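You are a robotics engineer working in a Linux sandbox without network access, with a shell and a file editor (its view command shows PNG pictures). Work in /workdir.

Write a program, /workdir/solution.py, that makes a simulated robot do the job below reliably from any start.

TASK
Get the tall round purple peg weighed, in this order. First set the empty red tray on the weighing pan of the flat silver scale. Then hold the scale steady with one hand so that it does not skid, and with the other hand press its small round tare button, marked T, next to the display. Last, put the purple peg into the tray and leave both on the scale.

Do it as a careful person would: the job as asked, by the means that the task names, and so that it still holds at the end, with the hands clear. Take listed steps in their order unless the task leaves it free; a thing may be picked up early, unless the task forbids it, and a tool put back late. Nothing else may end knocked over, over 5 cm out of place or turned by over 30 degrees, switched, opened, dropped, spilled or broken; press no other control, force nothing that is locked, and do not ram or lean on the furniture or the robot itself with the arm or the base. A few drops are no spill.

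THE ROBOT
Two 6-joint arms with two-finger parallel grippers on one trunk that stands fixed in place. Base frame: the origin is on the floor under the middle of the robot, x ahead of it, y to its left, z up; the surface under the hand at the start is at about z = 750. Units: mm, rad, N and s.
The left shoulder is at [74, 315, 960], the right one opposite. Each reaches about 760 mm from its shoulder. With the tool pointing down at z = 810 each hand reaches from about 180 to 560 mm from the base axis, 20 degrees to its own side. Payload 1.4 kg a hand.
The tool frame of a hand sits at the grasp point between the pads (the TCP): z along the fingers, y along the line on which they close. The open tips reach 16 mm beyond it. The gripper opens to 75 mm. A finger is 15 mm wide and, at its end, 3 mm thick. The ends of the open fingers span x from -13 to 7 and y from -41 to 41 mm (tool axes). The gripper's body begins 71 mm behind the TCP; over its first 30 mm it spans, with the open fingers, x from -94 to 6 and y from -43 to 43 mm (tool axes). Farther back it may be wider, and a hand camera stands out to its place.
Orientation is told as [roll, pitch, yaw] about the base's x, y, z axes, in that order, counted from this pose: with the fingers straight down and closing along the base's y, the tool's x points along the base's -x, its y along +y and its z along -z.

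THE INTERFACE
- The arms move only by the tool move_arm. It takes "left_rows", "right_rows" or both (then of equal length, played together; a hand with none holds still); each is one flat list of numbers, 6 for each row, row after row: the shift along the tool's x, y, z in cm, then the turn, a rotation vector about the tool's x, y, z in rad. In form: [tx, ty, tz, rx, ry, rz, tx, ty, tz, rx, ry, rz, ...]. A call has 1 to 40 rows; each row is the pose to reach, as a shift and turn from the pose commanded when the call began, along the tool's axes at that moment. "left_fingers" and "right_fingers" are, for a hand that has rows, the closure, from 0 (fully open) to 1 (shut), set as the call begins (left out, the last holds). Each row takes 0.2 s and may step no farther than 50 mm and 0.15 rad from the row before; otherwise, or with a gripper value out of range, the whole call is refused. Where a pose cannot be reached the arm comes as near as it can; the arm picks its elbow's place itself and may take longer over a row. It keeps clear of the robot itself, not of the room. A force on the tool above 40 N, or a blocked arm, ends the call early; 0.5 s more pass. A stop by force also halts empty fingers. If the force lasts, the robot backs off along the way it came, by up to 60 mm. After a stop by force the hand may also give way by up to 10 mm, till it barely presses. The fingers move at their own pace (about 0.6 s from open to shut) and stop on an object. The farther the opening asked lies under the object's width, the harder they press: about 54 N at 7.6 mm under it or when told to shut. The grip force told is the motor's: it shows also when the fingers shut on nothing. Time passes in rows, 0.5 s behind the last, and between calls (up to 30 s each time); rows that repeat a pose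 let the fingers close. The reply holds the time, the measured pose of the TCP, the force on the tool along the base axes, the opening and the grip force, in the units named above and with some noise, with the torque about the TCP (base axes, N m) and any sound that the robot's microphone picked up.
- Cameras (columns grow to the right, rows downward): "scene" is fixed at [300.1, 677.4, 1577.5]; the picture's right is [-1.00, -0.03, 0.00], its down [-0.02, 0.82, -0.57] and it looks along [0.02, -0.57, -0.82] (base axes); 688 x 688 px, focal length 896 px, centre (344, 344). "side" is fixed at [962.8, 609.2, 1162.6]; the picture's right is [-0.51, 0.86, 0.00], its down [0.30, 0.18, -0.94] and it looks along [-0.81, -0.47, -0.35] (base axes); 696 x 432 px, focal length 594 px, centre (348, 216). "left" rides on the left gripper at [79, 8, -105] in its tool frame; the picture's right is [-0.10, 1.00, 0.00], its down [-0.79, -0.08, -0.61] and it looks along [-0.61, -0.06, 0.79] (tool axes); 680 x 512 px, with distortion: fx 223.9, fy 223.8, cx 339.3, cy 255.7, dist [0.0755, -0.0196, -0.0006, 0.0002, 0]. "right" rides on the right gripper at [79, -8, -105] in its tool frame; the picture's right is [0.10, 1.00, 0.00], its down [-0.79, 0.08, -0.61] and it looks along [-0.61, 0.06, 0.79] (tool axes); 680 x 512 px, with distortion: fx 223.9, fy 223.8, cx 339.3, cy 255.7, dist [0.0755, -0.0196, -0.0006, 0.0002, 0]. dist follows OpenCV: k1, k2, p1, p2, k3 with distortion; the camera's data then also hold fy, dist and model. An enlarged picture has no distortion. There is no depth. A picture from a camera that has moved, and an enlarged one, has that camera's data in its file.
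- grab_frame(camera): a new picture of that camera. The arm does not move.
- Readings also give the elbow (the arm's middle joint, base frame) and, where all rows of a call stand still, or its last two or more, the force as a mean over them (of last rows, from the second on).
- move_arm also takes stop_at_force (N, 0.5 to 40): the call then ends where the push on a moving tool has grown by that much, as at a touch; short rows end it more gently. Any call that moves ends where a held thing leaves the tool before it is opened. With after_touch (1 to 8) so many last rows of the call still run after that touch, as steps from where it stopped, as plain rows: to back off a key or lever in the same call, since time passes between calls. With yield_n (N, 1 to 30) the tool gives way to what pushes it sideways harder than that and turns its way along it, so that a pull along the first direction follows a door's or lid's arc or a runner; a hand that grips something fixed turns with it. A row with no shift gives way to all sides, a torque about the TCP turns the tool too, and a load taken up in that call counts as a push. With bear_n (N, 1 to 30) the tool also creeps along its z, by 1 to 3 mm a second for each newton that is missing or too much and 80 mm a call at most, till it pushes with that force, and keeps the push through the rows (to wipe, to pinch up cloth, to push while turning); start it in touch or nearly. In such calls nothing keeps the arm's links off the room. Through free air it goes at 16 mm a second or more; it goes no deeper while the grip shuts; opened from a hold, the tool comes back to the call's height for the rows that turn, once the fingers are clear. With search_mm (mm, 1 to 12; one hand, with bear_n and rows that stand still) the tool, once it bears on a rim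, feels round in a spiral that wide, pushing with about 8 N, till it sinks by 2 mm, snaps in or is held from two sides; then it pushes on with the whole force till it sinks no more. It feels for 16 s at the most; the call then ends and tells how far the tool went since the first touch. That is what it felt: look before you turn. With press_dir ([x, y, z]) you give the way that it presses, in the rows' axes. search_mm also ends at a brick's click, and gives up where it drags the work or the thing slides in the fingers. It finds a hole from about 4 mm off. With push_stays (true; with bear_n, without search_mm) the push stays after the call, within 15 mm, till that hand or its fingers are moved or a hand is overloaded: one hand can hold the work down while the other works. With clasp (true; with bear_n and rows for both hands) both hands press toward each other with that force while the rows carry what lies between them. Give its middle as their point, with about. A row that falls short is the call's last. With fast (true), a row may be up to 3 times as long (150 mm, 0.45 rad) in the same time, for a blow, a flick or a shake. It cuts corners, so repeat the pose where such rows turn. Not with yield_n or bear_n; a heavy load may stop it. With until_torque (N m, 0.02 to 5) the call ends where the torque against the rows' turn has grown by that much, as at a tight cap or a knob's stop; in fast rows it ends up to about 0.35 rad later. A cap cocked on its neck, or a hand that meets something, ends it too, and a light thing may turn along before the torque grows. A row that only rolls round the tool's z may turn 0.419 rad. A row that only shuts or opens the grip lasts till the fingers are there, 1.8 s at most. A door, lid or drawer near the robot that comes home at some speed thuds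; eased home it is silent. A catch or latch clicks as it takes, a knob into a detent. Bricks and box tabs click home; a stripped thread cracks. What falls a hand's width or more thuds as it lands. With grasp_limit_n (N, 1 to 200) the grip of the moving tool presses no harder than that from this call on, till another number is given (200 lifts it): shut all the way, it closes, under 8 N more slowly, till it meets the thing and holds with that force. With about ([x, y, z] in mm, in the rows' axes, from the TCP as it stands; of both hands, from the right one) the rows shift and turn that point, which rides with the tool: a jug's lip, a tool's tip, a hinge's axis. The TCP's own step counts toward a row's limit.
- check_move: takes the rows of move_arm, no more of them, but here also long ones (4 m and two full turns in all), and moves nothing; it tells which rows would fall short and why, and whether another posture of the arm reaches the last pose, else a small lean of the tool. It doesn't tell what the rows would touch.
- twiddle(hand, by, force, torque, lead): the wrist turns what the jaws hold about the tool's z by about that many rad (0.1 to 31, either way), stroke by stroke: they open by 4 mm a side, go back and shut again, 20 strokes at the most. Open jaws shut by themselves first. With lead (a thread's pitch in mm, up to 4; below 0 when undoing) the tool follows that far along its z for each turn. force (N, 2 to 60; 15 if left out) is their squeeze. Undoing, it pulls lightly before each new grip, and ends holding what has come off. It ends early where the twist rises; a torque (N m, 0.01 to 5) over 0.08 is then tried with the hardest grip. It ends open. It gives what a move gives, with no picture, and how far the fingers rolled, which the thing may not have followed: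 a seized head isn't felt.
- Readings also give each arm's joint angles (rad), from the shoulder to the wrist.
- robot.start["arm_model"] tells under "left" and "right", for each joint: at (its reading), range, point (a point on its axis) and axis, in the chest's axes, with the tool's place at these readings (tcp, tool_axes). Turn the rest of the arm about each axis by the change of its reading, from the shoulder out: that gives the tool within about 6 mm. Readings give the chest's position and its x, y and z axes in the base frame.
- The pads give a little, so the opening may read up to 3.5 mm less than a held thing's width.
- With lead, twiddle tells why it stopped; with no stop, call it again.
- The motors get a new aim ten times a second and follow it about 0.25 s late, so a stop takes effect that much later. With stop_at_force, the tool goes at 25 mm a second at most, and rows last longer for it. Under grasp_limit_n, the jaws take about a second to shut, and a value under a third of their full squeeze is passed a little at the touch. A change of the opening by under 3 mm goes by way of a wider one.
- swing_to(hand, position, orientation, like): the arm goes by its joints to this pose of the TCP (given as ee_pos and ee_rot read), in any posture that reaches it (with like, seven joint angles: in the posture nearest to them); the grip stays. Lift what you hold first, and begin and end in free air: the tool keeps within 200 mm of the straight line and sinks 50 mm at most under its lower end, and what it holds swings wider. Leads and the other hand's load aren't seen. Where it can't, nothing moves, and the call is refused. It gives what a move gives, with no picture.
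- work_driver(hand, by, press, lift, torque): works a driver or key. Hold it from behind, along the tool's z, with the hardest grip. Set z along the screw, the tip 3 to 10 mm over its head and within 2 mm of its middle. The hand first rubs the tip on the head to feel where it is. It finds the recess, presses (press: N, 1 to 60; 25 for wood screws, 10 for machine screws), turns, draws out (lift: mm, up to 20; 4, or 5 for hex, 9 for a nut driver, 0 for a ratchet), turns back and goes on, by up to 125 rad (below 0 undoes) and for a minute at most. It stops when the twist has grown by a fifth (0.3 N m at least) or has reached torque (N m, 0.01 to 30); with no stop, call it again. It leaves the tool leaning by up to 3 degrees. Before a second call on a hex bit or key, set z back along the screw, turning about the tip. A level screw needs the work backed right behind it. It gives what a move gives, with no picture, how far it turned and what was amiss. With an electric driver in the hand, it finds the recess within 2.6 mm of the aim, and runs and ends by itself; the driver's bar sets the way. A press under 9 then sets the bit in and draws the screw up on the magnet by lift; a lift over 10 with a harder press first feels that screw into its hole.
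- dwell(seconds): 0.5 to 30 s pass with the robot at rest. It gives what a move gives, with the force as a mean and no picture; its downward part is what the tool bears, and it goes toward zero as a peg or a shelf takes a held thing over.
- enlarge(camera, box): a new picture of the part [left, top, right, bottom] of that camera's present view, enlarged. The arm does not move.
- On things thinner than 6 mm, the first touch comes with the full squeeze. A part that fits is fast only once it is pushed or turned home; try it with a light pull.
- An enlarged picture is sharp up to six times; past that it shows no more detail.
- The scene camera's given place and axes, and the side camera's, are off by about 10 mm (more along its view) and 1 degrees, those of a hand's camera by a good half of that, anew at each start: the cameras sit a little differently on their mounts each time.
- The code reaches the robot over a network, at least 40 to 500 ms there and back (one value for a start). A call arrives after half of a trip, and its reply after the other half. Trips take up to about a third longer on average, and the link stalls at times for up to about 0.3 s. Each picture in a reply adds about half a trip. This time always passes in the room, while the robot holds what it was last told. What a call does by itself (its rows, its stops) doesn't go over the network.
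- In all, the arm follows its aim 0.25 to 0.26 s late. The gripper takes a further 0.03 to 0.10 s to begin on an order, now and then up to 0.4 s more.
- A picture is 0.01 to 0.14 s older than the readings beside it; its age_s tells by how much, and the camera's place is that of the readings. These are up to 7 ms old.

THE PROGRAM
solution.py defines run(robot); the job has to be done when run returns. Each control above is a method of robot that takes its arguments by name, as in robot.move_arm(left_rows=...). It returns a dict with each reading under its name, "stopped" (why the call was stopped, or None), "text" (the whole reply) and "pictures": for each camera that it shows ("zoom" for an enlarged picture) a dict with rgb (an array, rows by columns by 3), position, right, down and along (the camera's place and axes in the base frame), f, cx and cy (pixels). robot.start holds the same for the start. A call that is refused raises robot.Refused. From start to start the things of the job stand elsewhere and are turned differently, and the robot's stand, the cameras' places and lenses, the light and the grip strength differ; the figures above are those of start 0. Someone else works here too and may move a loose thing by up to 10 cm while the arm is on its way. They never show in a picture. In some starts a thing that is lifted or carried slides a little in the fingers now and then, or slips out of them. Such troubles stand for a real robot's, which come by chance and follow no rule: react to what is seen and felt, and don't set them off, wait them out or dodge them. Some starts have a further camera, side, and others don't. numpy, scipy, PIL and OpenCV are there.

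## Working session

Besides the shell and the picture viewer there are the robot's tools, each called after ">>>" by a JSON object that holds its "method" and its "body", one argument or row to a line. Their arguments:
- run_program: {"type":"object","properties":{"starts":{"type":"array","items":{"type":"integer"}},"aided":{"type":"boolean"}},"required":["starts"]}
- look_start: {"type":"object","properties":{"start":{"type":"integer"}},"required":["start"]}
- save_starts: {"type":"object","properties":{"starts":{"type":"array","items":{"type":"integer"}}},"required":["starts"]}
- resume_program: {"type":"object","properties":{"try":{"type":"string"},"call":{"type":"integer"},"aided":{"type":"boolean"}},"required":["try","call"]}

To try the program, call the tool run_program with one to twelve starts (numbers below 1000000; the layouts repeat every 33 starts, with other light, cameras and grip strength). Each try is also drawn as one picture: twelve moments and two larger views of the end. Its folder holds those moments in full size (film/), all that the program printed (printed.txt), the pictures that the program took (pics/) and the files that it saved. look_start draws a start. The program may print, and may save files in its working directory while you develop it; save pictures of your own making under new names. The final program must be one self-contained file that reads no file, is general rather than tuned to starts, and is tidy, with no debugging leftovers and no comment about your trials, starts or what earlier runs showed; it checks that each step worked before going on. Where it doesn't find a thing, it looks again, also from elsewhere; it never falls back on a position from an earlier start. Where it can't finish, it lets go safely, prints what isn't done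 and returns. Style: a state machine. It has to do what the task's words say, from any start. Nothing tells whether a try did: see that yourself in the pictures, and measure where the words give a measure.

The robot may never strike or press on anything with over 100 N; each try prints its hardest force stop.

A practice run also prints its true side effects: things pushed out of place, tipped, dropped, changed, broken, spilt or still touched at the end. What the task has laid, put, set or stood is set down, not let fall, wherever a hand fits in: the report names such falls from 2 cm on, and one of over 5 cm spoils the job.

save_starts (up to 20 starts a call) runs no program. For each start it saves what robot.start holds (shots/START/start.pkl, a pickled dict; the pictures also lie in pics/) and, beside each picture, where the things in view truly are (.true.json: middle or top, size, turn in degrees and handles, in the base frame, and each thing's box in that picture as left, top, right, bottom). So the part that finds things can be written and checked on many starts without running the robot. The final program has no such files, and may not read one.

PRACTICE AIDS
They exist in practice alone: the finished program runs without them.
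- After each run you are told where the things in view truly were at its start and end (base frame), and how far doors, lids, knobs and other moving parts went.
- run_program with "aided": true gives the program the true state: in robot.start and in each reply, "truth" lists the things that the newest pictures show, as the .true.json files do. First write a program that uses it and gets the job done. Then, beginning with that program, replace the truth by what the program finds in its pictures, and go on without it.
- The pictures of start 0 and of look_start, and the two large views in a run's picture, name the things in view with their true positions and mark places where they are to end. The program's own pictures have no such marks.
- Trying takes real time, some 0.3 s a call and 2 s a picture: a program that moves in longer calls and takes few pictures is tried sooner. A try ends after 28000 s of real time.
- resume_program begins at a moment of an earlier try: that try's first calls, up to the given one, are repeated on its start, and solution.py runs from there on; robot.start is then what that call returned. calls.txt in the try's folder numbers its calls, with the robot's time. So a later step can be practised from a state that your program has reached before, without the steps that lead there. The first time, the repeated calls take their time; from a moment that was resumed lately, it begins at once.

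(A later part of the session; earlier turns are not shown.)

>>> {"method": "run_program", "body": {
  "starts": [1,2,3,4]
}}

```text
start 1: the program ran to its end; ended at 154 s after 139 calls; force stops 0; side effects: none; picture: runs/008_start1/film.png
truly, at the start (base frame, mm): sorting tray middle [380.0, 314.0, 764.0], turned 164.0 degrees; bench scale pan top [409.0, 8.0, 768.0], turned -47.0 degrees; bench scale middle [396.0, -4.0, 759.0], turned -47.0 degrees; bench scale tare button middle [371.0, -103.0, 769.0], slid to -0.0 (shut 0.0, open 2.0); thick peg middle [341.0, -227.0, 785.0], turned -24.0 degrees; dial middle [270.0, 720.0, 798.0], turned to 0.0 degrees (shut 0.0, open 355.0); kitchen timer middle [270.0, 720.0, 767.0], turned -80.0 degrees; cube middle [296.0, -313.0, 762.0], turned -26.0 degrees; sponge middle [590.0, 560.0, 766.0]; cube middle [225.0, -411.0, 762.0], turned -82.0 degrees; small spray bottle trigger middle [560.0, 749.0, 930.0], turned to -0.0 degrees (shut 0.0, open 20.0); cube middle [345.0, -433.0, 797.0], turned -44.0 degrees; small spray bottle middle [570.0, 720.0, 862.0], turned -70.0 degrees; plain wooden block middle [345.0, -427.0, 767.0], turned -63.0 degrees
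truly, at the end (base frame, mm): sorting tray middle [411.0, 7.0, 782.0], turned 133.0 degrees; bench scale pan top [409.0, 8.0, 768.0], turned -47.0 degrees; bench scale middle [396.0, -4.0, 759.0], turned -47.0 degrees; bench scale tare button middle [371.0, -103.0, 769.0], slid to -0.0 (shut 0.0, open 2.0); thick peg middle [416.0, 10.0, 807.0], turned -22.0 degrees; cube middle [345.0, -433.0, 797.0], turned -44.0 degrees; cube middle [296.0, -313.0, 762.0], turned -26.0 degrees; plain wooden block middle [345.0, -427.0, 767.0], turned -63.0 degrees; cube middle [225.0, -411.0, 762.0], turned -82.0 degrees; cube middle [266.0, -468.0, 762.0], turned -64.0 degrees; cube middle [351.0, -519.0, 787.0], turned -56.0 degrees; cube middle [316.0, -521.0, 762.0], turned -90.0 degrees; cube middle [350.0, -520.0, 762.0], turned -60.0 degrees; cube middle [471.0, -443.0, 762.0], turned -28.0 degrees; plain wooden block middle [462.0, -502.0, 767.0], turned -61.0 degrees; white cylinder cap middle [415.0, -611.0, 977.0], turned -70.0 degrees
truly, parts that move: bench scale tare button slides from 0 (shut) to 2 (open) mm: -0 at the start, -0 to 2 on the way, -0 at the end; dial turns from 0 (shut) to 355 (open) degrees: 0 at the start, 0 to 0 on the way, 0 at the end; small spray bottle trigger turns from 0 (shut) to 20 (open) degrees: -0 at the start, -0 to -0 on the way, -0 at the end
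set_peg: the right hand does not see the tray
set_peg: the right hand does not see the tray
set_peg: the right hand does not see the tray
Done: the peg stands in the tray on the tared scale.
calls 140 cpu 16

start 2: the program ran to its end; ended at 154 s after 104 calls; force stops 0; side effects: none; picture: runs/008_start2/film.png
truly, at the start (base frame, mm): sorting tray middle [376.0, 301.0, 764.0], turned -102.0 degrees; bench scale pan top [505.0, 67.0, 768.0], turned -64.0 degrees; bench scale middle [489.0, 59.0, 759.0], turned -64.0 degrees; bench scale tare button middle [436.0, -28.0, 769.0], slid to -0.0 (shut 0.0, open 2.0); thick peg middle [382.0, -182.0, 785.0], turned 41.0 degrees; cube middle [346.0, -363.0, 762.0], turned -26.0 degrees
truly, at the end (base frame, mm): sorting tray middle [507.0, 69.0, 782.0], turned -63.0 degrees; bench scale pan top [505.0, 67.0, 768.0], turned -64.0 degrees; bench scale middle [489.0, 59.0, 759.0], turned -64.0 degrees; bench scale tare button middle [436.0, -29.0, 769.0], slid to -0.0 (shut 0.0, open 2.0); thick peg middle [510.0, 69.0, 807.0], turned 42.0 degrees; cube middle [346.0, -363.0, 762.0], turned -26.0 degrees; cube middle [275.0, -461.0, 762.0], turned -82.0 degrees; cube middle [395.0, -483.0, 797.0], turned -44.0 degrees; plain wooden block middle [395.0, -477.0, 767.0], turned -63.0 degrees; cube middle [316.0, -518.0, 762.0], turned -64.0 degrees; cube middle [401.0, -569.0, 787.0], turned -56.0 degrees; cube middle [366.0, -571.0, 762.0], turned -90.0 degrees; cube middle [400.0, -570.0, 762.0], turned -60.0 degrees; cube middle [521.0, -493.0, 762.0], turned -28.0 degrees; cube middle [257.0, -612.0, 762.0], turned -105.0 degrees; plain wooden block middle [512.0, -552.0, 767.0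], turned -61.0 degrees
truly, parts that move: bench scale tare button slides from 0 (shut) to 2 (open) mm: -0 at the start, -0 to 2 on the way, -0 at the end; dial turns from 0 (shut) to 355 (open) degrees: 0 at the start, 0 to 0 on the way, 0 at the end
grasp_tray: the tray is somewhere else
set_tray: the left hand does not see the scale
grasp_peg: the peg is somewhere else
Done: the peg stands in the tray on the tared scale.
calls 105 cpu 10

start 3: the program ran to its end; ended at 179 s after 202 calls; force stops 0; side effects: none; picture: runs/008_start3/film.png
truly, at the start (base frame, mm): sorting tray middle [432.0, 369.0, 764.0], turned -172.0 degrees; bench scale pan top [494.0, 40.0, 768.0], turned -45.0 degrees; bench scale middle [481.0, 27.0, 759.0], turned -45.0 degrees; bench scale tare button middle [460.0, -73.0, 769.0], slid to -0.0 (shut 0.0, open 2.0); thick peg middle [255.0, -125.0, 785.0], turned -119.0 degrees; cube middle [296.0, -363.0, 762.0], turned -26.0 degrees; sponge middle [590.0, 510.0, 766.0]; dial middle [270.0, 670.0, 798.0], turned to 0.0 degrees (shut 0.0, open 355.0)
truly, at the end (base frame, mm): sorting tray middle [496.0, 36.0, 782.0], turned 135.0 degrees; bench scale pan top [494.0, 40.0, 768.0], turned -45.0 degrees; bench scale middle [481.0, 27.0, 759.0], turned -45.0 degrees; bench scale tare button middle [460.0, -73.0, 769.0], slid to -0.0 (shut 0.0, open 2.0); thick peg middle [381.0, 157.0, 785.0], turned -158.0 degrees; dial middle [270.0, 670.0, 798.0], turned to 0.0 degrees (shut 0.0, open 355.0); kitchen timer middle [270.0, 670.0, 767.0], turned -80.0 degrees; sponge middle [590.0, 510.0, 766.0]; measuring beaker middle [710.0, 350.0, 800.0], turned -90.0 degrees; small spray bottle middle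 [570.0, 670.0, 862.0], turned -70.0 degrees
truly, parts that move: bench scale tare button slides from 0 (shut) to 2 (open) mm: -0 at the start, -0 to 2 on the way, -0 at the end; dial turns from 0 (shut) to 355 (open) degrees: 0 at the start, 0 to 0 on the way, 0 at the end
set_peg: the right hand does not see the tray
set_peg: the right hand does not see the tray
set_peg: the right hand stays 30 mm off its aim
set_peg: the right hand does not see the tray
set_peg: the right hand does not see the tray
set_peg: the tray is somewhere else
set_peg: the right hand does not see the tray
set_peg: the right hand does not see the tray
set_peg: the right hand does not see the tray
set_peg: the right hand does not see the tray
set_peg: the right hand does not see the tray
set_peg: the right hand does not see the tray
Not done: putting the peg into the tray.
calls 203 cpu 35

start 4: the program ran to its end; ended at 126 s after 94 calls; force stops 0; side effects: none; picture: runs/008_start4/film.png
truly, at the start (base frame, mm): sorting tray middle [550.0, 392.0, 764.0], turned -59.0 degrees; bench scale pan top [411.0, 68.0, 768.0], turned -81.0 degrees; bench scale middle [393.0, 65.0, 759.0], turned -81.0 degrees; bench scale tare button middle [317.0, -3.0, 769.0], slid to -0.0 (shut 0.0, open 2.0); thick peg middle [268.0, -145.0, 785.0], turned 24.0 degrees; dial middle [270.0, 720.0, 798.0], turned to 0.0 degrees (shut 0.0, open 355.0); kitchen timer middle [270.0, 720.0, 767.0], turned -80.0 degrees; cube middle [296.0, -313.0, 762.0], turned -26.0 degrees; cube middle [225.0, -410.0, 762.0], turned -82.0 degrees; cube middle [345.0, -433.0, 797.0], turned -44.0 degrees; plain wooden block middle [345.0, -427.0, 767.0], turned -63.0 degrees
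truly, at the end (base frame, mm): sorting tray middle [411.0, 67.0, 782.0], turned -81.0 degrees; bench scale pan top [411.0, 68.0, 768.0], turned -80.0 degrees; bench scale middle [393.0, 65.0, 759.0], turned -80.0 degrees; bench scale tare button middle [317.0, -4.0, 769.0], slid to -0.0 (shut 0.0, open 2.0); thick peg middle [415.0, 68.0, 807.0], turned 25.0 degrees; cube middle [296.0, -313.0, 762.0], turned -26.0 degrees; cube middle [345.0, -433.0, 797.0], turned -44.0 degrees; plain wooden block middle [345.0, -427.0, 767.0], turned -63.0 degrees; cube middle [225.0, -410.0, 762.0], turned -82.0 degrees; cube middle [267.0, -468.0, 762.0], turned -63.0 degrees; cube middle [351.0, -519.0, 787.0], turned -56.0 degrees; cube middle [316.0, -521.0, 762.0], turned -90.0 degrees; cube middle [350.0, -520.0, 762.0], turned -60.0 degrees; cube middle [471.0, -443.0, 762.0], turned -28.0 degrees; plain wooden block middle [462.0, -502.0, 767.0], turned -61.0 degrees; white cylinder cap middle [415.0, -611.0, 977.0], turned -70.0 degrees
truly, parts that move: bench scale tare button slides from 0 (shut) to 2 (open) mm: -0 at the start, -0 to 2 on the way, -0 at the end; dial turns from 0 (shut) to 355 (open) degrees: 0 at the start, 0 to 0 on the way, 0 at the end
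Done: the peg stands in the tray on the tared scale.
calls 95 cpu 9
```

```bash
cd /workdir; ls; ls dev; wc -l src/*; cat dev/build.sh; ls tries 2>/dev/null | head -50
```

```text
dev
pics
runs
shots
solution.py
src
start0
build.sh
common.py
lib.py
m.png
m0.png
m1.png
m2.png
mont.py
replay.py
showlog.py
summ.py
summ2.py
t1.py
t10.py
t11.py
t12.py
t13.py
t14.py
t15.py
t16.py
t17.py
t18.py
t2.py
t3.py
t4.py
t5.py
t6.py
t7.py
t8.py
t9.py
  112 src/a_geometry.py
  220 src/b_vision.py
  179 src/c_find.py
  254 src/d_hand.py
  134 src/e_plan.py
  167 src/f_sight.py
  303 src/g_job.py
   28 src/z_dev.py
 1397 total
#!/bin/bash
cd /workdir/src
if [ "$1" = final ]; then F="[a-y]_*.py"; else F="[a-z]_*.py"; fi
python3 - $F <<'PY'
import sys
open('/workdir/solution.py','w').write('\n\n\n'.join(open(f).read().strip('\n') for f in sys.argv[1:])+'\n')
PY
python3 -m py_compile /workdir/solution.py && wc -l /workdir/solution.py; rm -rf /workdir/__pycache__
```

```bash
cd /workdir; cat src/a_geometry.py src/b_vision.py
```

```text
"""Weigh the purple peg: tray on the scale, tare while holding the scale, peg into the tray.

Lengths are in mm, angles in rad, forces in N.  A pose is a 4 x 4 matrix.  The frame of a
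thing has its origin in the middle of its underside and its z upward.
"""
from collections import Counter, namedtuple
from copy import copy
from itertools import product

import cv2
import numpy as np
from numpy.linalg import inv, norm
from scipy.spatial.transform import Rotation

TABLE_Z = 750.0
SCALE_SIZE = (170.0, 220.0, 18.0)       # x runs along the display, y away from its reader
DISPLAY_AT, DISPLAY_SIZE = (0.0, -86.0), (60.0, 24.0)
BUTTON_AT, BUTTON_RADIUS, BUTTON_TOP = (55.0, -86.0), 9.0, 20.5
PAN_AT, PAN_SIZE = (0.0, 18.0), (146.0, 140.0)
TRAY_SIZE, TRAY_WALL = (150.0, 100.0, 28.0), 2.4
TRAY_DRAFT = 0.12                       # how far its walls lean outward
PEG_RADIUS, PEG_LENGTH = 14.0, 70.0
TIP_Z, FULL_OPENING = 16.0, 75.0

# ---------------------------------------------------------------------------- geometry

TOOL_DOWN = np.diag([-1.0, 1.0, -1.0, 1.0])


def shift(x=0.0, y=0.0, z=0.0):
    pose = np.eye(4)
    pose[:3, 3] = x, y, z
    return pose


def turn(x=0.0, y=0.0, z=0.0):
    """The turn by this rotation vector."""
    pose = np.eye(4)
    pose[:3, :3] = cv2.Rodrigues(np.array([x, y, z], float))[0]
    return pose


def about(point, motion):
    return shift(*point) @ motion @ shift(*-np.asarray(point))


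def apply(pose, points):
    return np.asarray(points, float) @ pose[:3, :3].T + pose[:3, 3]


def rotvec(pose):
    return Rotation.from_matrix(pose[:3, :3]).as_rotvec()


def yaw_of(pose):
    return np.arctan2(pose[1, 0], pose[0, 0])


def lean_of(pose):
    return np.arccos(np.clip(pose[2, 2], -1, 1))


def turn_between(first, second):
    """The least turn that takes one direction to another."""
    axis = np.cross(first, second)
    return turn(*axis * np.arctan2(norm(axis), np.dot(first, second)) / max(norm(axis), 1e-9))


def levelling(pose):
    return turn_between(pose[:3, 2], [0, 0, 1])


def wrap(angle, period=2 * np.pi):
    return (angle + period / 2) % period - period / 2


def ring(length, width, radius, z, at=(0.0, 0.0)):
    """The corners of a rounded rectangle, anticlockwise."""
    arc = np.linspace(0, np.pi / 2, 7)
    points = [(at[0] + sx * (length / 2 - radius) + radius * np.cos(a + k * np.pi / 2),
               at[1] + sy * (width / 2 - radius) + radius * np.sin(a + k * np.pi / 2), z)
              for k, (sx, sy) in enumerate([(1, 1), (-1, 1), (-1, -1), (1, -1)]) for a in arc]
    return np.array(points)


def along_line(corners, step, closed=True):
    """Evenly spaced points of a polygon, and its direction at each."""
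    corners = np.vstack([corners, corners[:1]]) if closed else np.asarray(corners, float)
    way = np.r_[0, np.cumsum(norm(np.diff(corners, axis=0), axis=1))]
    marks = np.arange(step / 2, way[-1], step)

    def at(distances):
        return np.stack([np.interp(distances, way, c) for c in corners.T], axis=1)

    return at(marks), at(marks + 0.4) - at(marks - 0.4)



def is_standing(peg):
    return abs(peg[2, 2]) > 0.7


def peg_middle(peg):
    return apply(peg, [0, 0, PEG_LENGTH / 2])


def resting_peg(peg, x, y, floor):
    """The peg at that place, standing or lying, whichever is nearer to its present attitude."""
    standing, axis = is_standing(peg), peg[:3, 2]
    rest = turn_between(axis, axis * ([0, 0, 1] if standing else [1, 1, 0]))
    height = PEG_LENGTH / 2 if standing else PEG_RADIUS
    return shift(x, y, floor + height) @ rest @ shift(*-peg_middle(peg)) @ peg

# ---------------------------------------------------------------------------- pictures

def camera_pose(picture):
    pose = shift(*picture["position"])
    axes = np.stack([picture["right"], picture["down"], picture["along"]], axis=1)
    pose[:3, :3] = Rotation.from_matrix(axes).as_matrix()
    return pose


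def white_of(rgb):
    """The colour of the bright grey table in a picture."""
    pixels = rgb[::4, ::4].reshape(-1, 3).astype(np.float32)
    top = pixels.max(axis=1)
    grey = (top < 250) & (pixels.min(axis=1) > 0.7 * top)
    if grey.sum() < 100:
        return np.full(3, 180, np.float32)
    return np.median(pixels[grey & (top >= np.median(top[grey]))], axis=0)


class View:
    """A picture without distortion or colour cast, and the pose of its camera."""

    def __init__(self, picture, camera=None, pivot=None):
        rgb = np.ascontiguousarray(picture["rgb"])
        self.camera = camera_pose(picture) if camera is None else camera
        self.focal = np.array([picture["f"], picture.get("fy", picture["f"])], float)
        self.centre = np.array([picture["cx"], picture["cy"]], float)
        if picture.get("dist") is not None:
            lens = np.array([[self.focal[0], 0, self.centre[0]],
                             [0, self.focal[1], self.centre[1]], [0, 0, 1]])
            rgb = cv2.undistort(rgb, lens, np.asarray(picture["dist"], float))
        self.hidden = (rgb.max(axis=2) == 0).astype(np.uint8)
        self.pivot = pivot                  # a hand's picture may be tilted about this point
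        image = cv2.GaussianBlur(rgb.astype(np.float32) / white_of(rgb), (0, 0), 0.8)
        r, g, b = cv2.split(image)
        excess, blueness = (r - g) / (r + 0.03), (b - g) / np.maximum(r - g, 0.02)
        self.grey = (r + g + b) / 3
        self.dark, self.red, self.purple = -r, r - g, 4 * (b - g) - r / 2
        self.green = (g - (r + b) / 2) / (self.grey + 0.1)
        self.is_red = (excess > 0.3) & (np.abs(blueness) < 0.2)
        self.is_purple = (excess > 0.2) & (blueness > 0.2) & (blueness < 0.9)

    def project(self, points):
        local = (np.asarray(points, float) - self.camera[:3, 3]) @ self.camera[:3, :3]
        return local[..., :2] / np.maximum(local[..., 2:], 1.0) * self.focal + self.centre

    def on_plane(self, pixels, z):
        """Where the rays of these pixels meet the level plane at that height."""
        flat = (np.atleast_2d(pixels) - self.centre) / self.focal
        rays = np.c_[flat, np.ones(len(flat))] @ self.camera[:3, :3].T
        eye = self.camera[:3, 3]
        return eye + rays * (z - eye[2]) / np.minimum(rays[:, 2:], -0.05)

    def pixels_per_mm(self, point):
        return self.focal[0] / max((point - self.camera[:3, 3]) @ self.camera[:3, 2], 20.0)

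    def sample(self, layer, pixels, outside=0.0):
        pixels = np.clip(pixels, -1e4, 1e4).astype(np.float32)
        return cv2.remap(layer, pixels[..., 0], pixels[..., 1], cv2.INTER_LINEAR,
                         borderValue=outside)

    def sees(self, pixels):
        return self.sample(self.hidden, pixels, outside=1) == 0

    def silhouette(self, points):
        mask = np.zeros_like(self.hidden)
        hull = cv2.convexHull(np.clip(self.project(points), -1e4, 1e4).astype(np.int32))
        return cv2.fillConvexPoly(mask, hull, 1)

    def without(self, mask):
        """The same view with these pixels left out."""
        view = copy(self)
        mask = cv2.morphologyEx(mask.astype(np.uint8), cv2.MORPH_OPEN, np.ones((3, 3)))
        view.hidden = self.hidden | cv2.dilate(mask, np.ones((7, 7)))
        return view

    def hide(self, points, margin=3):
        """Leave out what lies behind the convex body with these corners."""
        self.hidden |= cv2.dilate(self.silhouette(points), np.ones((2 * margin + 1,) * 2))


# ---------------------------------------------------------------------------- edge fitting

# Points of a model's edge and its direction there.  Unless `signed` is false the layer is
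# higher on the edge's inner side, which in the picture is to the left of that direction.
Edge = namedtuple("Edge", "points directions layer signed least_step weight")
Fit = namedtuple("Fit", "pose support seen")


def find_edge(view, edge, pose, reach):
    """For each point: its pixel, the outward normal, how far along that the edge lies,
    whether the point is in view and whether an edge was found."""
    pixels = view.project(apply(pose, edge.points))
    ahead = view.project(apply(pose, edge.points + edge.directions)) - pixels
    ahead /= np.maximum(norm(ahead, axis=1, keepdims=True), 1e-9)
    normals = ahead[:, ::-1] * [-1, 1]
    steps = np.arange(-reach - 2, reach + 3)
    line = pixels[:, None] + normals[:, None] * steps[:, None]
    profile = np.mean([view.sample(edge.layer, line + k * ahead[:, None]) for k in (-1.5, 0, 1.5)],
                      axis=0)
    drop = (profile[:, :-4] + profile[:, 1:-3] - profile[:, 3:-1] - profile[:, 4:]) / 2
    drop = drop if edge.signed else np.abs(drop)
    clear = view.sees(line)
    drop = drop * (clear[:, :-4] & clear[:, 4:])
    peaks = np.zeros_like(drop)
    peaks[:, 1:-1] = drop[:, 1:-1] * (drop[:, 1:-1] >= np.maximum(drop[:, :-2], drop[:, 2:]))
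    appeal = np.sqrt(np.maximum(peaks, 0)) * (1 - 0.5 * (steps[2:-2] / reach) ** 2)
    best = np.clip(appeal.argmax(axis=1), 1, 2 * reach - 1)
    rows = np.arange(len(best))
    before, top, after = (drop[rows, best + k] for k in (-1, 0, 1))
    fine = np.clip(0.5 * (after - before) / np.maximum(2 * top - before - after, 1e-6), -1, 1)
    visible = clear[:, reach] & clear[:, reach + 4]
    found = visible & (peaks[rows, best] > edge.least_step)
    return pixels, normals, best - reach + fine, visible, found


def fit_pose(view, edges_of, start, spread, reach_mm, pivot=None):
    """Move a model from its starting pose till its edges lie on those of the picture.

    `spread` is how far the pose may be off: x, y, z, yaw, and tilt about the pivot."""
    origin = start[:3, 3]
    pivot = origin if pivot is None else pivot
    spread = np.array([*spread, spread[-1]], float)
    zoom = view.pixels_per_mm(origin)

    def posed(x):
        moved = shift(*x[:3] * spread[:3]) @ about(origin, turn(z=x[3] * spread[3])) @ start
        return about(pivot, turn(*x[4:] * spread[4:])) @ moved

    x = np.zeros(6)
    for share in (1, 1, 0.6, 0.4, 0.25, 0.15, 0.1):
        reach = int(max(4, 2 * zoom, share * reach_mm * zoom))
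        parts = []
        for edge in edges_of(view, posed(x)):
            pixels, normals, gaps, _, found = find_edge(view, edge, posed(x), reach)
            parts.append(np.c_[edge.points, normals, (pixels * normals).sum(axis=1) + gaps,
                               np.full(len(gaps), edge.weight)][found])
        data = np.vstack(parts)
        if len(data) < 12:
            return Fit(posed(x), [0.0] * len(parts), [0.0] * len(parts))

        def misses(x):
            return (view.project(apply(posed(x), data[:, :3])) * data[:, 3:5]).sum(axis=1) - data[:, 5]

        for softness in (0.5, 0.25, 0.15):
            miss = misses(x)
            slopes = np.stack([(misses(x + 1e-3 * e) - miss) / 1e-3 for e in np.eye(6)], axis=1)
            weights = data[:, 6] / (1 + (miss / max(0.7, softness * reach)) ** 2) / (0.3 * reach) ** 2
            x -= np.linalg.solve(slopes.T * weights @ slopes + np.eye(6),
                                 slopes.T * weights @ miss + x)
    support, seen = [], []
    for edge in edges_of(view, posed(x)):
        _, _, gaps, visible, found = find_edge(view, edge, posed(x), int(max(4, 3 * zoom)))
        good = found & (np.abs(gaps) < max(1.5, 1.2 * zoom))
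        support.append(good.sum() / max(visible.sum(), 0.3 * len(visible)))
        seen.append(visible.mean())
    return Fit(posed(x), support, seen)


# ---------------------------------------------------------------------------- models

TRAY_CORNERS = np.vstack([ring(150, 100, 12, 27.5), ring(150, 100, 12, 24), ring(145, 95, 10, 3),
                          ring(140, 90, 8, 0)])
PEG_CORNERS = np.vstack([ring(2 * r, 2 * r, r, z) for r, z in
                         ((PEG_RADIUS - 1, 0), (PEG_RADIUS, 1), (PEG_RADIUS, PEG_LENGTH - 1),
                          (PEG_RADIUS - 1, PEG_LENGTH))])
SCALE_RIM = along_line(ring(SCALE_SIZE[0] - 2, SCALE_SIZE[1] - 2, 19, SCALE_SIZE[2] - 0.7), 6)
DISPLAY_RIM = along_line(ring(*DISPLAY_SIZE, 0.1, SCALE_SIZE[2], DISPLAY_AT), 3)
BUTTON_CORNERS = np.vstack([ring(2 * BUTTON_RADIUS, 2 * BUTTON_RADIUS, BUTTON_RADIUS, z, BUTTON_AT)
                            for z in (SCALE_SIZE[2], BUTTON_TOP - 0.8)])
# One finger, measured from its inner face: the outer edge of its front, and its back edge.
FINGER_FRONT = np.array([(7, 1.4, 13.2), (7, 5.4, -10), (7, 12, -27.6), (7, 27, -56)])
FINGER_BACK = np.array([(5, 0, 15.8), (-4.5, 0, 15.8), (-18.4, 0, 0.9), (-60, 0, -45)])


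def outline(view, pose, corners, step):
    """The contour of a convex body in this view."""
    hull = cv2.convexHull(view.project(apply(pose, corners)).astype(np.float32),
                          clockwise=True, returnPoints=False)
    return along_line(corners[hull[:, 0]], step)


def tray_edges(view, pose):
    return [Edge(*outline(view, pose, TRAY_CORNERS, 4), view.red, True, 0.06, 1.0)]


def peg_edges(view, pose):
    return [Edge(*outline(view, pose, PEG_CORNERS, 2), view.purple, True, 0.08, 1.0)]


def panel_edges(view, pose):
    return [Edge(*DISPLAY_RIM, view.green, True, 0.012, 1.0),
            Edge(*outline(view, pose, BUTTON_CORNERS, 2), -view.grey, True, 0.05, 1.5)]


def scale_edges(view, pose):
    return [Edge(*SCALE_RIM, view.grey, False, 0.02, 0.4)] + panel_edges(view, pose)


def finger(points, side, opening):
    return (points + [0, opening / 2, 0]) * [1, side, 1]


def open_finger_edges(view, _pose):
    edges = []
    for side in (1, -1):
        contour = finger(np.vstack([FINGER_FRONT[2::-1], FINGER_BACK[:3]]), side, FULL_OPENING)
        edges.append(Edge(*along_line(contour[::side], 1.5, closed=False), view.dark, True, 0.08, 1.0))
    return edges


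def hide_hand(view, tool, opening):
    for side in (1, -1):
        for k in range(3):
            piece = np.vstack([FINGER_FRONT[k:k + 2], FINGER_FRONT[k:k + 2] * [1, 0, 1],
                               FINGER_BACK[max(k - 1, 0):k + 2]])
            view.hide(apply(tool, finger(piece, side, opening)))
    view.hide(apply(tool, list(product((-90, 7), (-70, 70), (-56, -100)))))
```

```bash
cd /workdir; cat src/c_find.py src/d_hand.py
```

```text
# ---------------------------------------------------------------------------- finding things

WORK_AREA = (60, 860, -560, 680)        # least and greatest x and y


def top_view(view, z, step):
    """A level grid over the work area, and its pixels in the picture."""
    xs, ys = np.arange(*WORK_AREA[:2], step), np.arange(*WORK_AREA[2:], step)
    grid = np.stack([*np.meshgrid(xs, ys), np.full((len(ys), len(xs)), z)], axis=-1)
    return grid, view.project(grid)


def scale_guesses(view, _floors):
    """Poses at which a small dark disc has a pale green field beside it, both on plain grey."""
    grid, pixels = top_view(view, TABLE_Z + SCALE_SIZE[2], 2)
    clear = view.sees(pixels)
    grey = cv2.blur(view.sample(view.grey, pixels), (2, 2))
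    green = cv2.blur(view.sample(view.green, pixels), (2, 2)) * clear
    around = np.sort([np.roll(grey, np.rint([7 * np.sin(a), 7 * np.cos(a)]).astype(int), (0, 1))
                      for a in np.arange(8) * np.pi / 4], axis=0)[2]
    darkness = (around - cv2.blur(grey, (6, 6))) / (around + 0.1) * clear * (np.abs(green) < 0.1)
    rows, columns = np.nonzero((darkness >= cv2.dilate(darkness, np.ones((7, 7)))) & (darkness > 0.06))
    yaws = np.arange(72) * np.pi / 36
    offset = complex(*DISPLAY_AT) - complex(*BUTTON_AT)
    inside = offset + np.array([complex(x, y) for x in (-24, -19, 19, 24) for y in (-6, 0, 6)])
    outside = offset + np.array([complex(x, y) for x in (-20, 0, 20) for y in (-18, 18, 26)]
                                + [-38, 38])
    guesses = []
    for k in np.argsort(-darkness[rows, columns])[:120]:
        spot = complex(columns[k], rows[k])
        inner, outer = (view.sample(green, np.stack([p.real, p.imag], axis=-1)) for p in
                        (spot + np.outer(np.exp(1j * yaws), q) / 2 for q in (inside, outside)))
        field = np.percentile(inner, 30, axis=1)
        low, high = np.percentile(outer, [15, 75], axis=1)
        contrast = (np.minimum(field - high, 0.06) - (high - low) / 2
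                    - np.maximum(np.abs(high) - 0.04, 0) - np.maximum(field - 0.2, 0))
        contrast = np.convolve(np.tile(contrast, 3), np.ones(3) / 3, "same")[72:144]
        pose = (shift(*grid[rows[k], columns[k], :2], TABLE_Z) @ turn(z=yaws[contrast.argmax()])
                @ shift(-BUTTON_AT[0], -BUTTON_AT[1]))
        guesses.append((contrast.max() * darkness[rows[k], columns[k]] ** 0.5, pose))
    return [pose for score, pose in sorted(guesses, key=lambda g: -g[0])[:4] if score > 0]


def tray_guesses(view, floors):
    """The pose at which a rectangle of the tray's size best covers red and nothing else."""
    guesses = []
    for floor in floors:
        grid, pixels = top_view(view, floor + 0.7 * TRAY_SIZE[2], 5)
        red = view.sample(view.is_red.astype(np.float32), pixels) * view.sees(pixels)
        bare = (view.sample(view.grey, pixels) > 0.45) * view.sees(pixels) * (1 - red)
        if red.sum() < 100:
            continue
        x, y = np.meshgrid(*[np.arange(-20, 21) * 5.0] * 2)
        best = (0, None)
        for yaw in np.arange(30) * np.pi / 30:
            shape = ((np.abs(x * np.cos(yaw) + y * np.sin(yaw)) < TRAY_SIZE[0] / 2)
                     & (np.abs(y * np.cos(yaw) - x * np.sin(yaw)) < TRAY_SIZE[1] / 2))
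            cover = cv2.filter2D((red - bare).astype(np.float32), -1,
                                 cv2.blur(shape.astype(np.float32), (5, 5)))
            _, score, _, (column, row) = cv2.minMaxLoc(cover)
            if score > best[0]:
                best = (score, shift(*grid[row, column, :2], floor) @ turn(z=yaw))
        guesses += [best[1]] if best[0] > 100 else []
    return guesses


def lying_peg(middle, yaw):
    return shift(*middle) @ turn(z=yaw) @ turn(y=np.pi / 2) @ shift(z=-PEG_LENGTH / 2)


def peg_guesses(view, floors):
    """A standing and a lying pose for each purple patch that is large enough."""
    mask = cv2.morphologyEx(view.is_purple.astype(np.uint8), cv2.MORPH_OPEN, np.ones((3, 3)))
    _, labels, stats, middles = cv2.connectedComponentsWithStats(mask)
    guesses = []
    for k in 1 + np.argsort(-stats[1:, cv2.CC_STAT_AREA])[:8]:
        for floor in floors:
            middle = view.on_plane(middles[k], floor + PEG_LENGTH / 2)[0]
            area = stats[k, cv2.CC_STAT_AREA] / view.pixels_per_mm(middle) ** 2
            if not (400 < area < 6000 and WORK_AREA[0] < middle[0] < WORK_AREA[1]
                    and WORK_AREA[2] < middle[1] < WORK_AREA[3]):
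                continue
            spots = view.on_plane(np.argwhere(labels == k)[:, ::-1], floor + PEG_RADIUS)
            axis = np.linalg.eigh(np.cov(spots[:, :2].T))[1][:, 1]
            guesses += [shift(*middle[:2], floor),
                        lying_peg(spots.mean(axis=0), np.arctan2(axis[1], axis[0]))]
    return guesses


def filling(view, mask, corners, pose):
    """The share of a body's visible silhouette that the mask fills."""
    inside = (view.silhouette(apply(pose, corners)) > 0) & (view.hidden == 0)
    return (mask & inside).sum() / max(inside.sum(), 50)


def scale_quality(_view, fit):
    """The supported share of what is in view; glare may wash out the display."""
    shares = [weights * fit.seen @ fit.support / max(weights @ fit.seen, 0.5)
              for weights in np.array([(1, 0.8, 0.8), (1, 0, 0.8)])]
    return max(shares[0], 0.9 * shares[1]) if fit.support[0] > 0.25 else 0.0


def tray_quality(view, fit):
    filled = filling(view, view.is_red, TRAY_CORNERS, fit.pose)
    return fit.support[0] * min(1, filled / 0.75) * min(1, fit.seen[0] / 0.4)


def peg_quality(view, fit):
    filled = filling(view, view.is_purple, PEG_CORNERS, fit.pose)
    return (fit.support[0] * min(1, filled / 0.75) * min(1, fit.seen[0] / 0.4)
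            * (1 if is_standing(fit.pose) else 0.95))


Kind = namedtuple("Kind", "name size corners edges guesses quality")
SCALE = Kind("scale", SCALE_SIZE, ring(*SCALE_SIZE[:2], 20, SCALE_SIZE[2]), scale_edges,
             scale_guesses, scale_quality)
TRAY = Kind("tray", TRAY_SIZE, TRAY_CORNERS, tray_edges, tray_guesses, tray_quality)
PEG = Kind("peg", (2 * PEG_RADIUS, 2 * PEG_RADIUS, PEG_LENGTH), PEG_CORNERS, peg_edges,
           peg_guesses, peg_quality)
GOOD, SURE = 0.7, 0.87                  # a fit is believed; a fit ends the search
Match = namedtuple("Match", "quality pose")


def fit_thing(view, kind, guess, spread):
    """Shadows run beside the scale's rim, so its display and button lead where they show."""
    reach = 14
    if kind is SCALE:
        panel = fit_pose(view, panel_edges, guess, spread, reach, view.pivot)
        if min(panel.support) > 0.6:
            guess, reach = panel.pose, 4
    return fit_pose(view, kind.edges, guess, spread, reach, view.pivot)


def best_match(view, kind, guesses, height=10, tilt=0.05):
    """The best of the fits from these guesses, or None if it is not good."""
    if kind is not PEG:
        view = view.without(view.is_purple | view.is_red if kind is SCALE else view.is_purple)
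    spread = (20, 20, 15, 0.15, 0.02) if view.pivot is None else (20, 20, height, 0.15, tilt)
    best = Match(0.0, None)
    for guess in guesses:
        fit = fit_thing(view, kind, guess, spread)
        quality = kind.quality(view, fit)
        if quality > best.quality + 0.01:
            best = Match(quality, fit.pose)
        if best.quality >= SURE and (kind is not PEG or is_standing(best.pose)):
            break
    return best if best.quality >= GOOD else None


def recognise(view, kind, expected=None, **spread):
    """Look for a thing where it is expected, then all over the picture, then near that place."""
    def guesses():
        if expected is not None:
            yield expected
        yield from kind.guesses(view, (TABLE_Z, TABLE_Z + SCALE_SIZE[2]))
        if expected is not None:
            for angle in np.arange(6) * np.pi / 3:
                yield shift(20 * np.cos(angle), 20 * np.sin(angle)) @ expected

    return best_match(view, kind, guesses(), **spread)


def count_digits(view, scale):
    """How many digits the display shows before its "g", or None if it cannot be read."""
    xs, ys = np.arange(-28.5, 28.6, 0.5), np.arange(-8, 8.1, 0.5)
    grid = np.stack([*np.meshgrid(xs + DISPLAY_AT[0], ys + DISPLAY_AT[1]),
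                     np.full((len(ys), len(xs)), SCALE_SIZE[2])], axis=-1)
    pixels = view.project(apply(scale, grid))
    width, height = norm(pixels[0, -1] - pixels[0, 0]), norm(pixels[-1, 0] - pixels[0, 0])
    if width < 45 or height < 8 or view.sees(pixels).mean() < 0.98:
        return None
    grey = view.sample(view.grey, pixels)
    ground = cv2.morphologyEx(grey, cv2.MORPH_CLOSE, np.ones((1, 27)), borderType=cv2.BORDER_REPLICATE)
    ink = np.percentile(1 - grey / np.maximum(ground, 0.05), 80, axis=0)
    marks = xs[ink > 0.4 * ink.max()]
    if ink.max() < 0.08 or abs(marks[0] + marks[-1]) > 7 or marks[-1] - marks[0] < 22:
        return None
    return 1 if marks[-1] - marks[0] < 35 else 2

# ---------------------------------------------------------------------------- arms and hands

TRAVEL_Z = 885.0                        # at this height the fingers pass over all three things
JOINT_MARGIN = 0.06
JOINT_LAG = np.array([5, 11, 7, 6, 5, 5]) / 1000        # how far friction holds each joint back
FINGER_BOX = (220, 170, 460, 350)       # the part of a hand's picture that shows its fingertips


class Setback(Exception):
    """A step did not work out."""


class Moved(Setback):
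    """A thing is not where it was, and its new place is known."""


class Link:
    """The calls to the robot, its newest readings and the tool poses as read."""

    def __init__(self, robot):
        self.robot, self.readings, self.tools = robot, None, {}
        self.keep(robot.start)

    def keep(self, readings):
        self.readings = readings
        for side in ("left", "right"):
            pose = shift(*readings[f"{side}_ee_pos"])
            pose[:3, :3] = Rotation.from_euler("xyz", readings[f"{side}_ee_rot"]).as_matrix()
            self.tools[side] = pose @ TOOL_DOWN

    def call(self, name, **arguments):
        try:
            reply = getattr(self.robot, name)(**arguments)
        except self.robot.Refused as refusal:
            raise Setback(f"{name} was refused: {refusal}") from refusal
        if "left_ee_pos" in reply:
            self.keep(reply)
        return reply

    def picture(self, camera, box=None):
        if box is None:
            return self.call("grab_frame", camera=camera)["pictures"][camera]
        return self.call("enlarge", camera=camera, box=[int(b) for b in box])["pictures"]["zoom"]


class Arm:
    """The poses that an arm can take: its base turns, three joints pitch, two turn the hand."""

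    def __init__(self, model, chest):
        points, roll_axis = apply(chest, model["point"]), np.array(model["axis"][6])
        tool = chest @ shift(*model["tcp"])
        tool[:3, :3] = np.transpose(model["tool_axes"])
        wrist = points[6] + roll_axis * ((points[5] - points[6]) @ roll_axis)
        self.base, self.wrist = points[0], apply(inv(tool), wrist)
        self.shoulder = complex(norm((points[1] - self.base)[:2]), points[1][2])
        self.lengths = norm(np.diff([points[1], points[3], points[4], wrist], axis=0), axis=1)
        mirror = np.sign(model["axis"][0][2])
        play = (np.transpose(model["range"]) - model["at"])[:, [0, 1, 3, 4, 5, 6]]
        self.low, self.high = np.sort(self.angles(tool) + play * [mirror, 1, 1, 1, mirror, mirror], axis=0)
        self.low[2] = max(self.low[2], 0.3)             # keeps the elbow off the full stretch

    def heading(self, tool):
        x, y, _ = apply(tool, self.wrist) - self.base
        return np.arctan2(y, x)

    def angles(self, tool):
        heading = self.heading(tool)
        local = turn(z=-heading) @ shift(-self.base[0], -self.base[1]) @ tool
        upper, fore, last = self.lengths
        wrist, down = apply(local, self.wrist), complex(local[0, 2], local[2, 2])
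        span = complex(wrist[0], wrist[2]) - last * down / abs(down) - self.shoulder
        bend = np.arccos(np.clip((abs(span) ** 2 - upper ** 2 - fore ** 2) / (2 * upper * fore), -1, 1))
        rise = np.angle(span) + np.angle(upper + fore * np.exp(1j * bend))
        return np.array([heading, -rise, bend, rise - bend - np.angle(down),
                         -np.arcsin(np.clip(local[1, 2], -1, 1)), np.arctan2(local[1, 0], local[1, 1])])

    def nudge(self, tool, change):
        """The small motion of the tool, in its own axes, for a change of the joint angles."""
        def motion(x):
            return shift(*x[:3]) @ turn(*x[3:] / 300)

        slopes = np.stack([self.angles(tool @ motion(x)) - self.angles(tool) for x in np.eye(6)], axis=1)
        return motion(np.linalg.solve(slopes.T @ slopes + 1e-8 * np.eye(6), slopes.T @ change))

    def margin(self, tool):
        """How far the tightest joint is from its limit; below zero out of reach."""
        angles = self.angles(tool)
        return min((angles - self.low).min(), (self.high - angles).min())


def yaw_and_lean(tool):
    upright = tool @ TOOL_DOWN
    yaw = yaw_of(levelling(upright) @ upright)
    return yaw, rotvec(turn(z=-yaw) @ upright)


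def tool_at(place, yaw=0.0, roll=0.0, pitch=0.0):
    """A pose with the fingers down; a positive pitch points them away from the hand's camera."""
    return shift(*place) @ turn(z=yaw) @ turn(x=roll) @ turn(y=-pitch) @ TOOL_DOWN


class Hand:
    """A hand with its camera.  Its poses are the readings, corrected by what it has seen."""

    def __init__(self, link, side):
        self.link, self.side, self.outward = link, side, 1 if side == "left" else -1
        start = link.robot.start
        self.arm = Arm(start["arm_model"][side], shift(*start["chest position"]))
        self.told_mount = self.mount = inv(self.reading) @ camera_pose(start["pictures"][side])
        self.calibrated = False
        self.tilt, self.rise = np.eye(4), 0.0
        self.lag = np.zeros(6)                          # of the joints behind their command
        self.holds, self.load = None, None              # a Kind, and its pose in the tool frame

    def read(self, name):
        return self.link.readings[f"{self.side}_{name}"]

    @property
    def opening(self):
        return self.read("grip_width")

    @property
    def reading(self):
        return self.link.tools[self.side]

    @property
    def tool(self):
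        return self.error(self.reading) @ self.reading

    def error(self, pose):
        """What turns a reading near this pose into the true pose."""
        heading = turn(z=self.arm.heading(pose))
        return shift(z=self.rise) @ about(pose[:3, 3], heading @ self.tilt @ heading.T)

    def learn(self, seen, floor):
        """Correct the readings by a thing seen that truly lies level on that floor."""
        tool = self.tool
        heading, level = turn(z=self.arm.heading(tool)), levelling(seen)
        seen = about(tool[:3, 3], level) @ seen
        self.tilt = heading.T @ level @ heading @ self.tilt
        self.rise += floor - seen[2, 3]
        return shift(z=floor - seen[2, 3]) @ seen

    def margin(self, pose):
        return self.arm.margin(inv(self.error(pose)) @ pose)

    def within_reach(self, pose):
        """The nearest pose in reach: an empty hand leans outward, a laden one draws in."""
        heading = self.arm.heading(pose)
        outward = np.array([np.cos(heading), np.sin(heading), 0])
        for k in range(20):
            if self.holds:
                nearer = shift(*-4 * k * outward) @ pose
            else:
                nearer = about(pose[:3, 3], turn(*0.04 * k * np.cross(outward, [0, 0, 1]))) @ pose
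            if self.margin(nearer) >= JOINT_MARGIN - 0.02:
                return nearer
        return pose

    def waypoints(self, goal):
        """A path on which the load's middle, or else the TCP, goes straight."""
        pivot = self.load[:3, 3] if self.holds else np.zeros(3)
        ends = []
        for pose in (self.tool, goal):
            heading, (yaw, lean) = self.arm.heading(pose), yaw_and_lean(pose)
            ends.append(np.r_[apply(pose, pivot), heading + wrap(yaw - heading), lean])
        poses = [shift(*p[:3]) @ turn(z=p[3]) @ turn(*p[4:]) @ TOOL_DOWN @ shift(*-pivot)
                 for p in np.linspace(*ends, 13)[1:-1]]
        far = norm(goal[:2, 3] - self.tool[:2, 3]) > 40 or abs(ends[1][3] - ends[0][3]) > 0.5
        poses = [self.within_reach(pose) if far else pose for pose in poses] + [goal]
        return [poses] if abs(ends[1][3] - ends[0][3]) < 2.2 else [poses[:6], poses[6:]]

    def send(self, rows, **options):
        return self.link.call("move_arm", **{f"{self.side}_rows": np.ravel(rows).tolist()}, **options)

    def follow(self, poses, stride, **options):
        """Go through these poses, easing in and out, by at most `stride` mm a row.

        A joint that turns back is led by its friction's lag.  Tells whether a force stopped it."""
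        start, lag, steps = self.reading, self.lag, [np.zeros(6)]
        angles = self.arm.angles(start)
        for pose in poses:
            pose = inv(self.error(pose)) @ pose
            before, angles = angles, self.arm.angles(pose)
            gain = 5 * len(poses)
            lag = np.clip(lag + gain * (angles - before), -JOINT_LAG, JOINT_LAG)
            step = inv(start) @ pose @ self.arm.nudge(pose, lag - self.lag)
            steps.append(np.r_[step[:3, 3] / 10, rotvec(step)])
        change = np.diff(steps, axis=0)
        effort = np.r_[0, np.cumsum(np.maximum(norm(change[:, :3], axis=1) * 10 / stride,
                                               norm(change[:, 3:], axis=1) / 0.13) + 1e-6)]
        time = np.r_[np.linspace(0, 1, min(int(1.5 * effort[-1]) + 2, 40))[1:], 1]
        marks = effort[-1] * time ** 2 * (3 - 2 * time)
        rows = np.stack([np.interp(marks, effort, column) for column in np.transpose(steps)], axis=1)
        self.lag = lag
        return self.send(rows, **options)["stopped"]

    def move_to(self, goal, tolerance=5.0, guard=None):
        """Go to a pose.  With a guard force the move is slow, and ends where it meets that force."""
        options = {} if guard is None else {"stop_at_force": guard}
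        for attempt in range(3):
            miss = inv(goal) @ self.tool
            if norm(miss[:3, 3]) < (tolerance if attempt else 1) and norm(rotvec(miss)) < 0.05:
                return
            for poses in self.waypoints(goal):
                stopped = self.follow(poses, 30 if self.holds else 42, **options)
                if stopped and guard:
                    return
                if stopped:
                    raise Setback(f"the {self.side} hand was stopped: {stopped}")
        if norm(goal[:3, 3] - self.tool[:3, 3]) > tolerance + 10:
            raise Setback(f"the {self.side} hand falls short of its aim")

    def climb(self, height=TRAVEL_Z):
        """Rise to that height, if the hand is lower."""
        tool = self.tool
        if tool[2, 3] < height - 15:
            self.move_to(self.within_reach(shift(z=height - tool[2, 3]) @ tool), 12)

    def travel(self, goal):
        """Take the empty hand over everything to a pose."""
        miss = inv(goal) @ self.tool
        if norm(goal[:2, 3] - self.tool[:2, 3]) > 40 or norm(rotvec(miss)) > 0.3:
            self.climb()
            if goal[2, 3] < TRAVEL_Z - 20:
                self.move_to(self.within_reach(shift(z=TRAVEL_Z - goal[2, 3]) @ goal), 20)
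        self.move_to(self.within_reach(goal), 15)

    def withdraw(self, distance):
        self.move_to(self.within_reach(self.tool @ shift(z=-distance)), 15)

    def set_opening(self, opening):
        """Move the fingers; at 0 they shut on what lies between them."""
        for _ in range(2):
            if abs(self.opening - opening) > (3 if opening else 0.5):
                self.send(np.zeros((3, 6)), **{f"{self.side}_fingers": 1 - opening / FULL_OPENING})

    def bear_down(self, force, rows, **options):
        down = self.tool[:3, :3].T @ [0, 0, -1]
        return self.send(np.zeros((rows, 6)), bear_n=force, press_dir=down.tolist(), **options)

    def view(self, box=None):
        picture = self.link.picture(self.side, box)
        self.link.tools[self.side] = camera_pose(picture) @ inv(self.told_mount)
        return View(picture, self.tool @ self.mount, self.tool[:3, 3])

    def calibrate(self):
        """Find how the camera truly sits on the hand, from the outline of the open fingers."""
        view = View(self.link.picture(self.side, FINGER_BOX), self.told_mount)
        fit = fit_pose(view, open_finger_edges, np.eye(4), (6, 6, 6, 0.01, 0.01), 14,
                       self.told_mount[:3, 3])
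        if min(fit.support) >= 0.8:
            self.mount, self.calibrated = inv(fit.pose) @ self.told_mount, True
```

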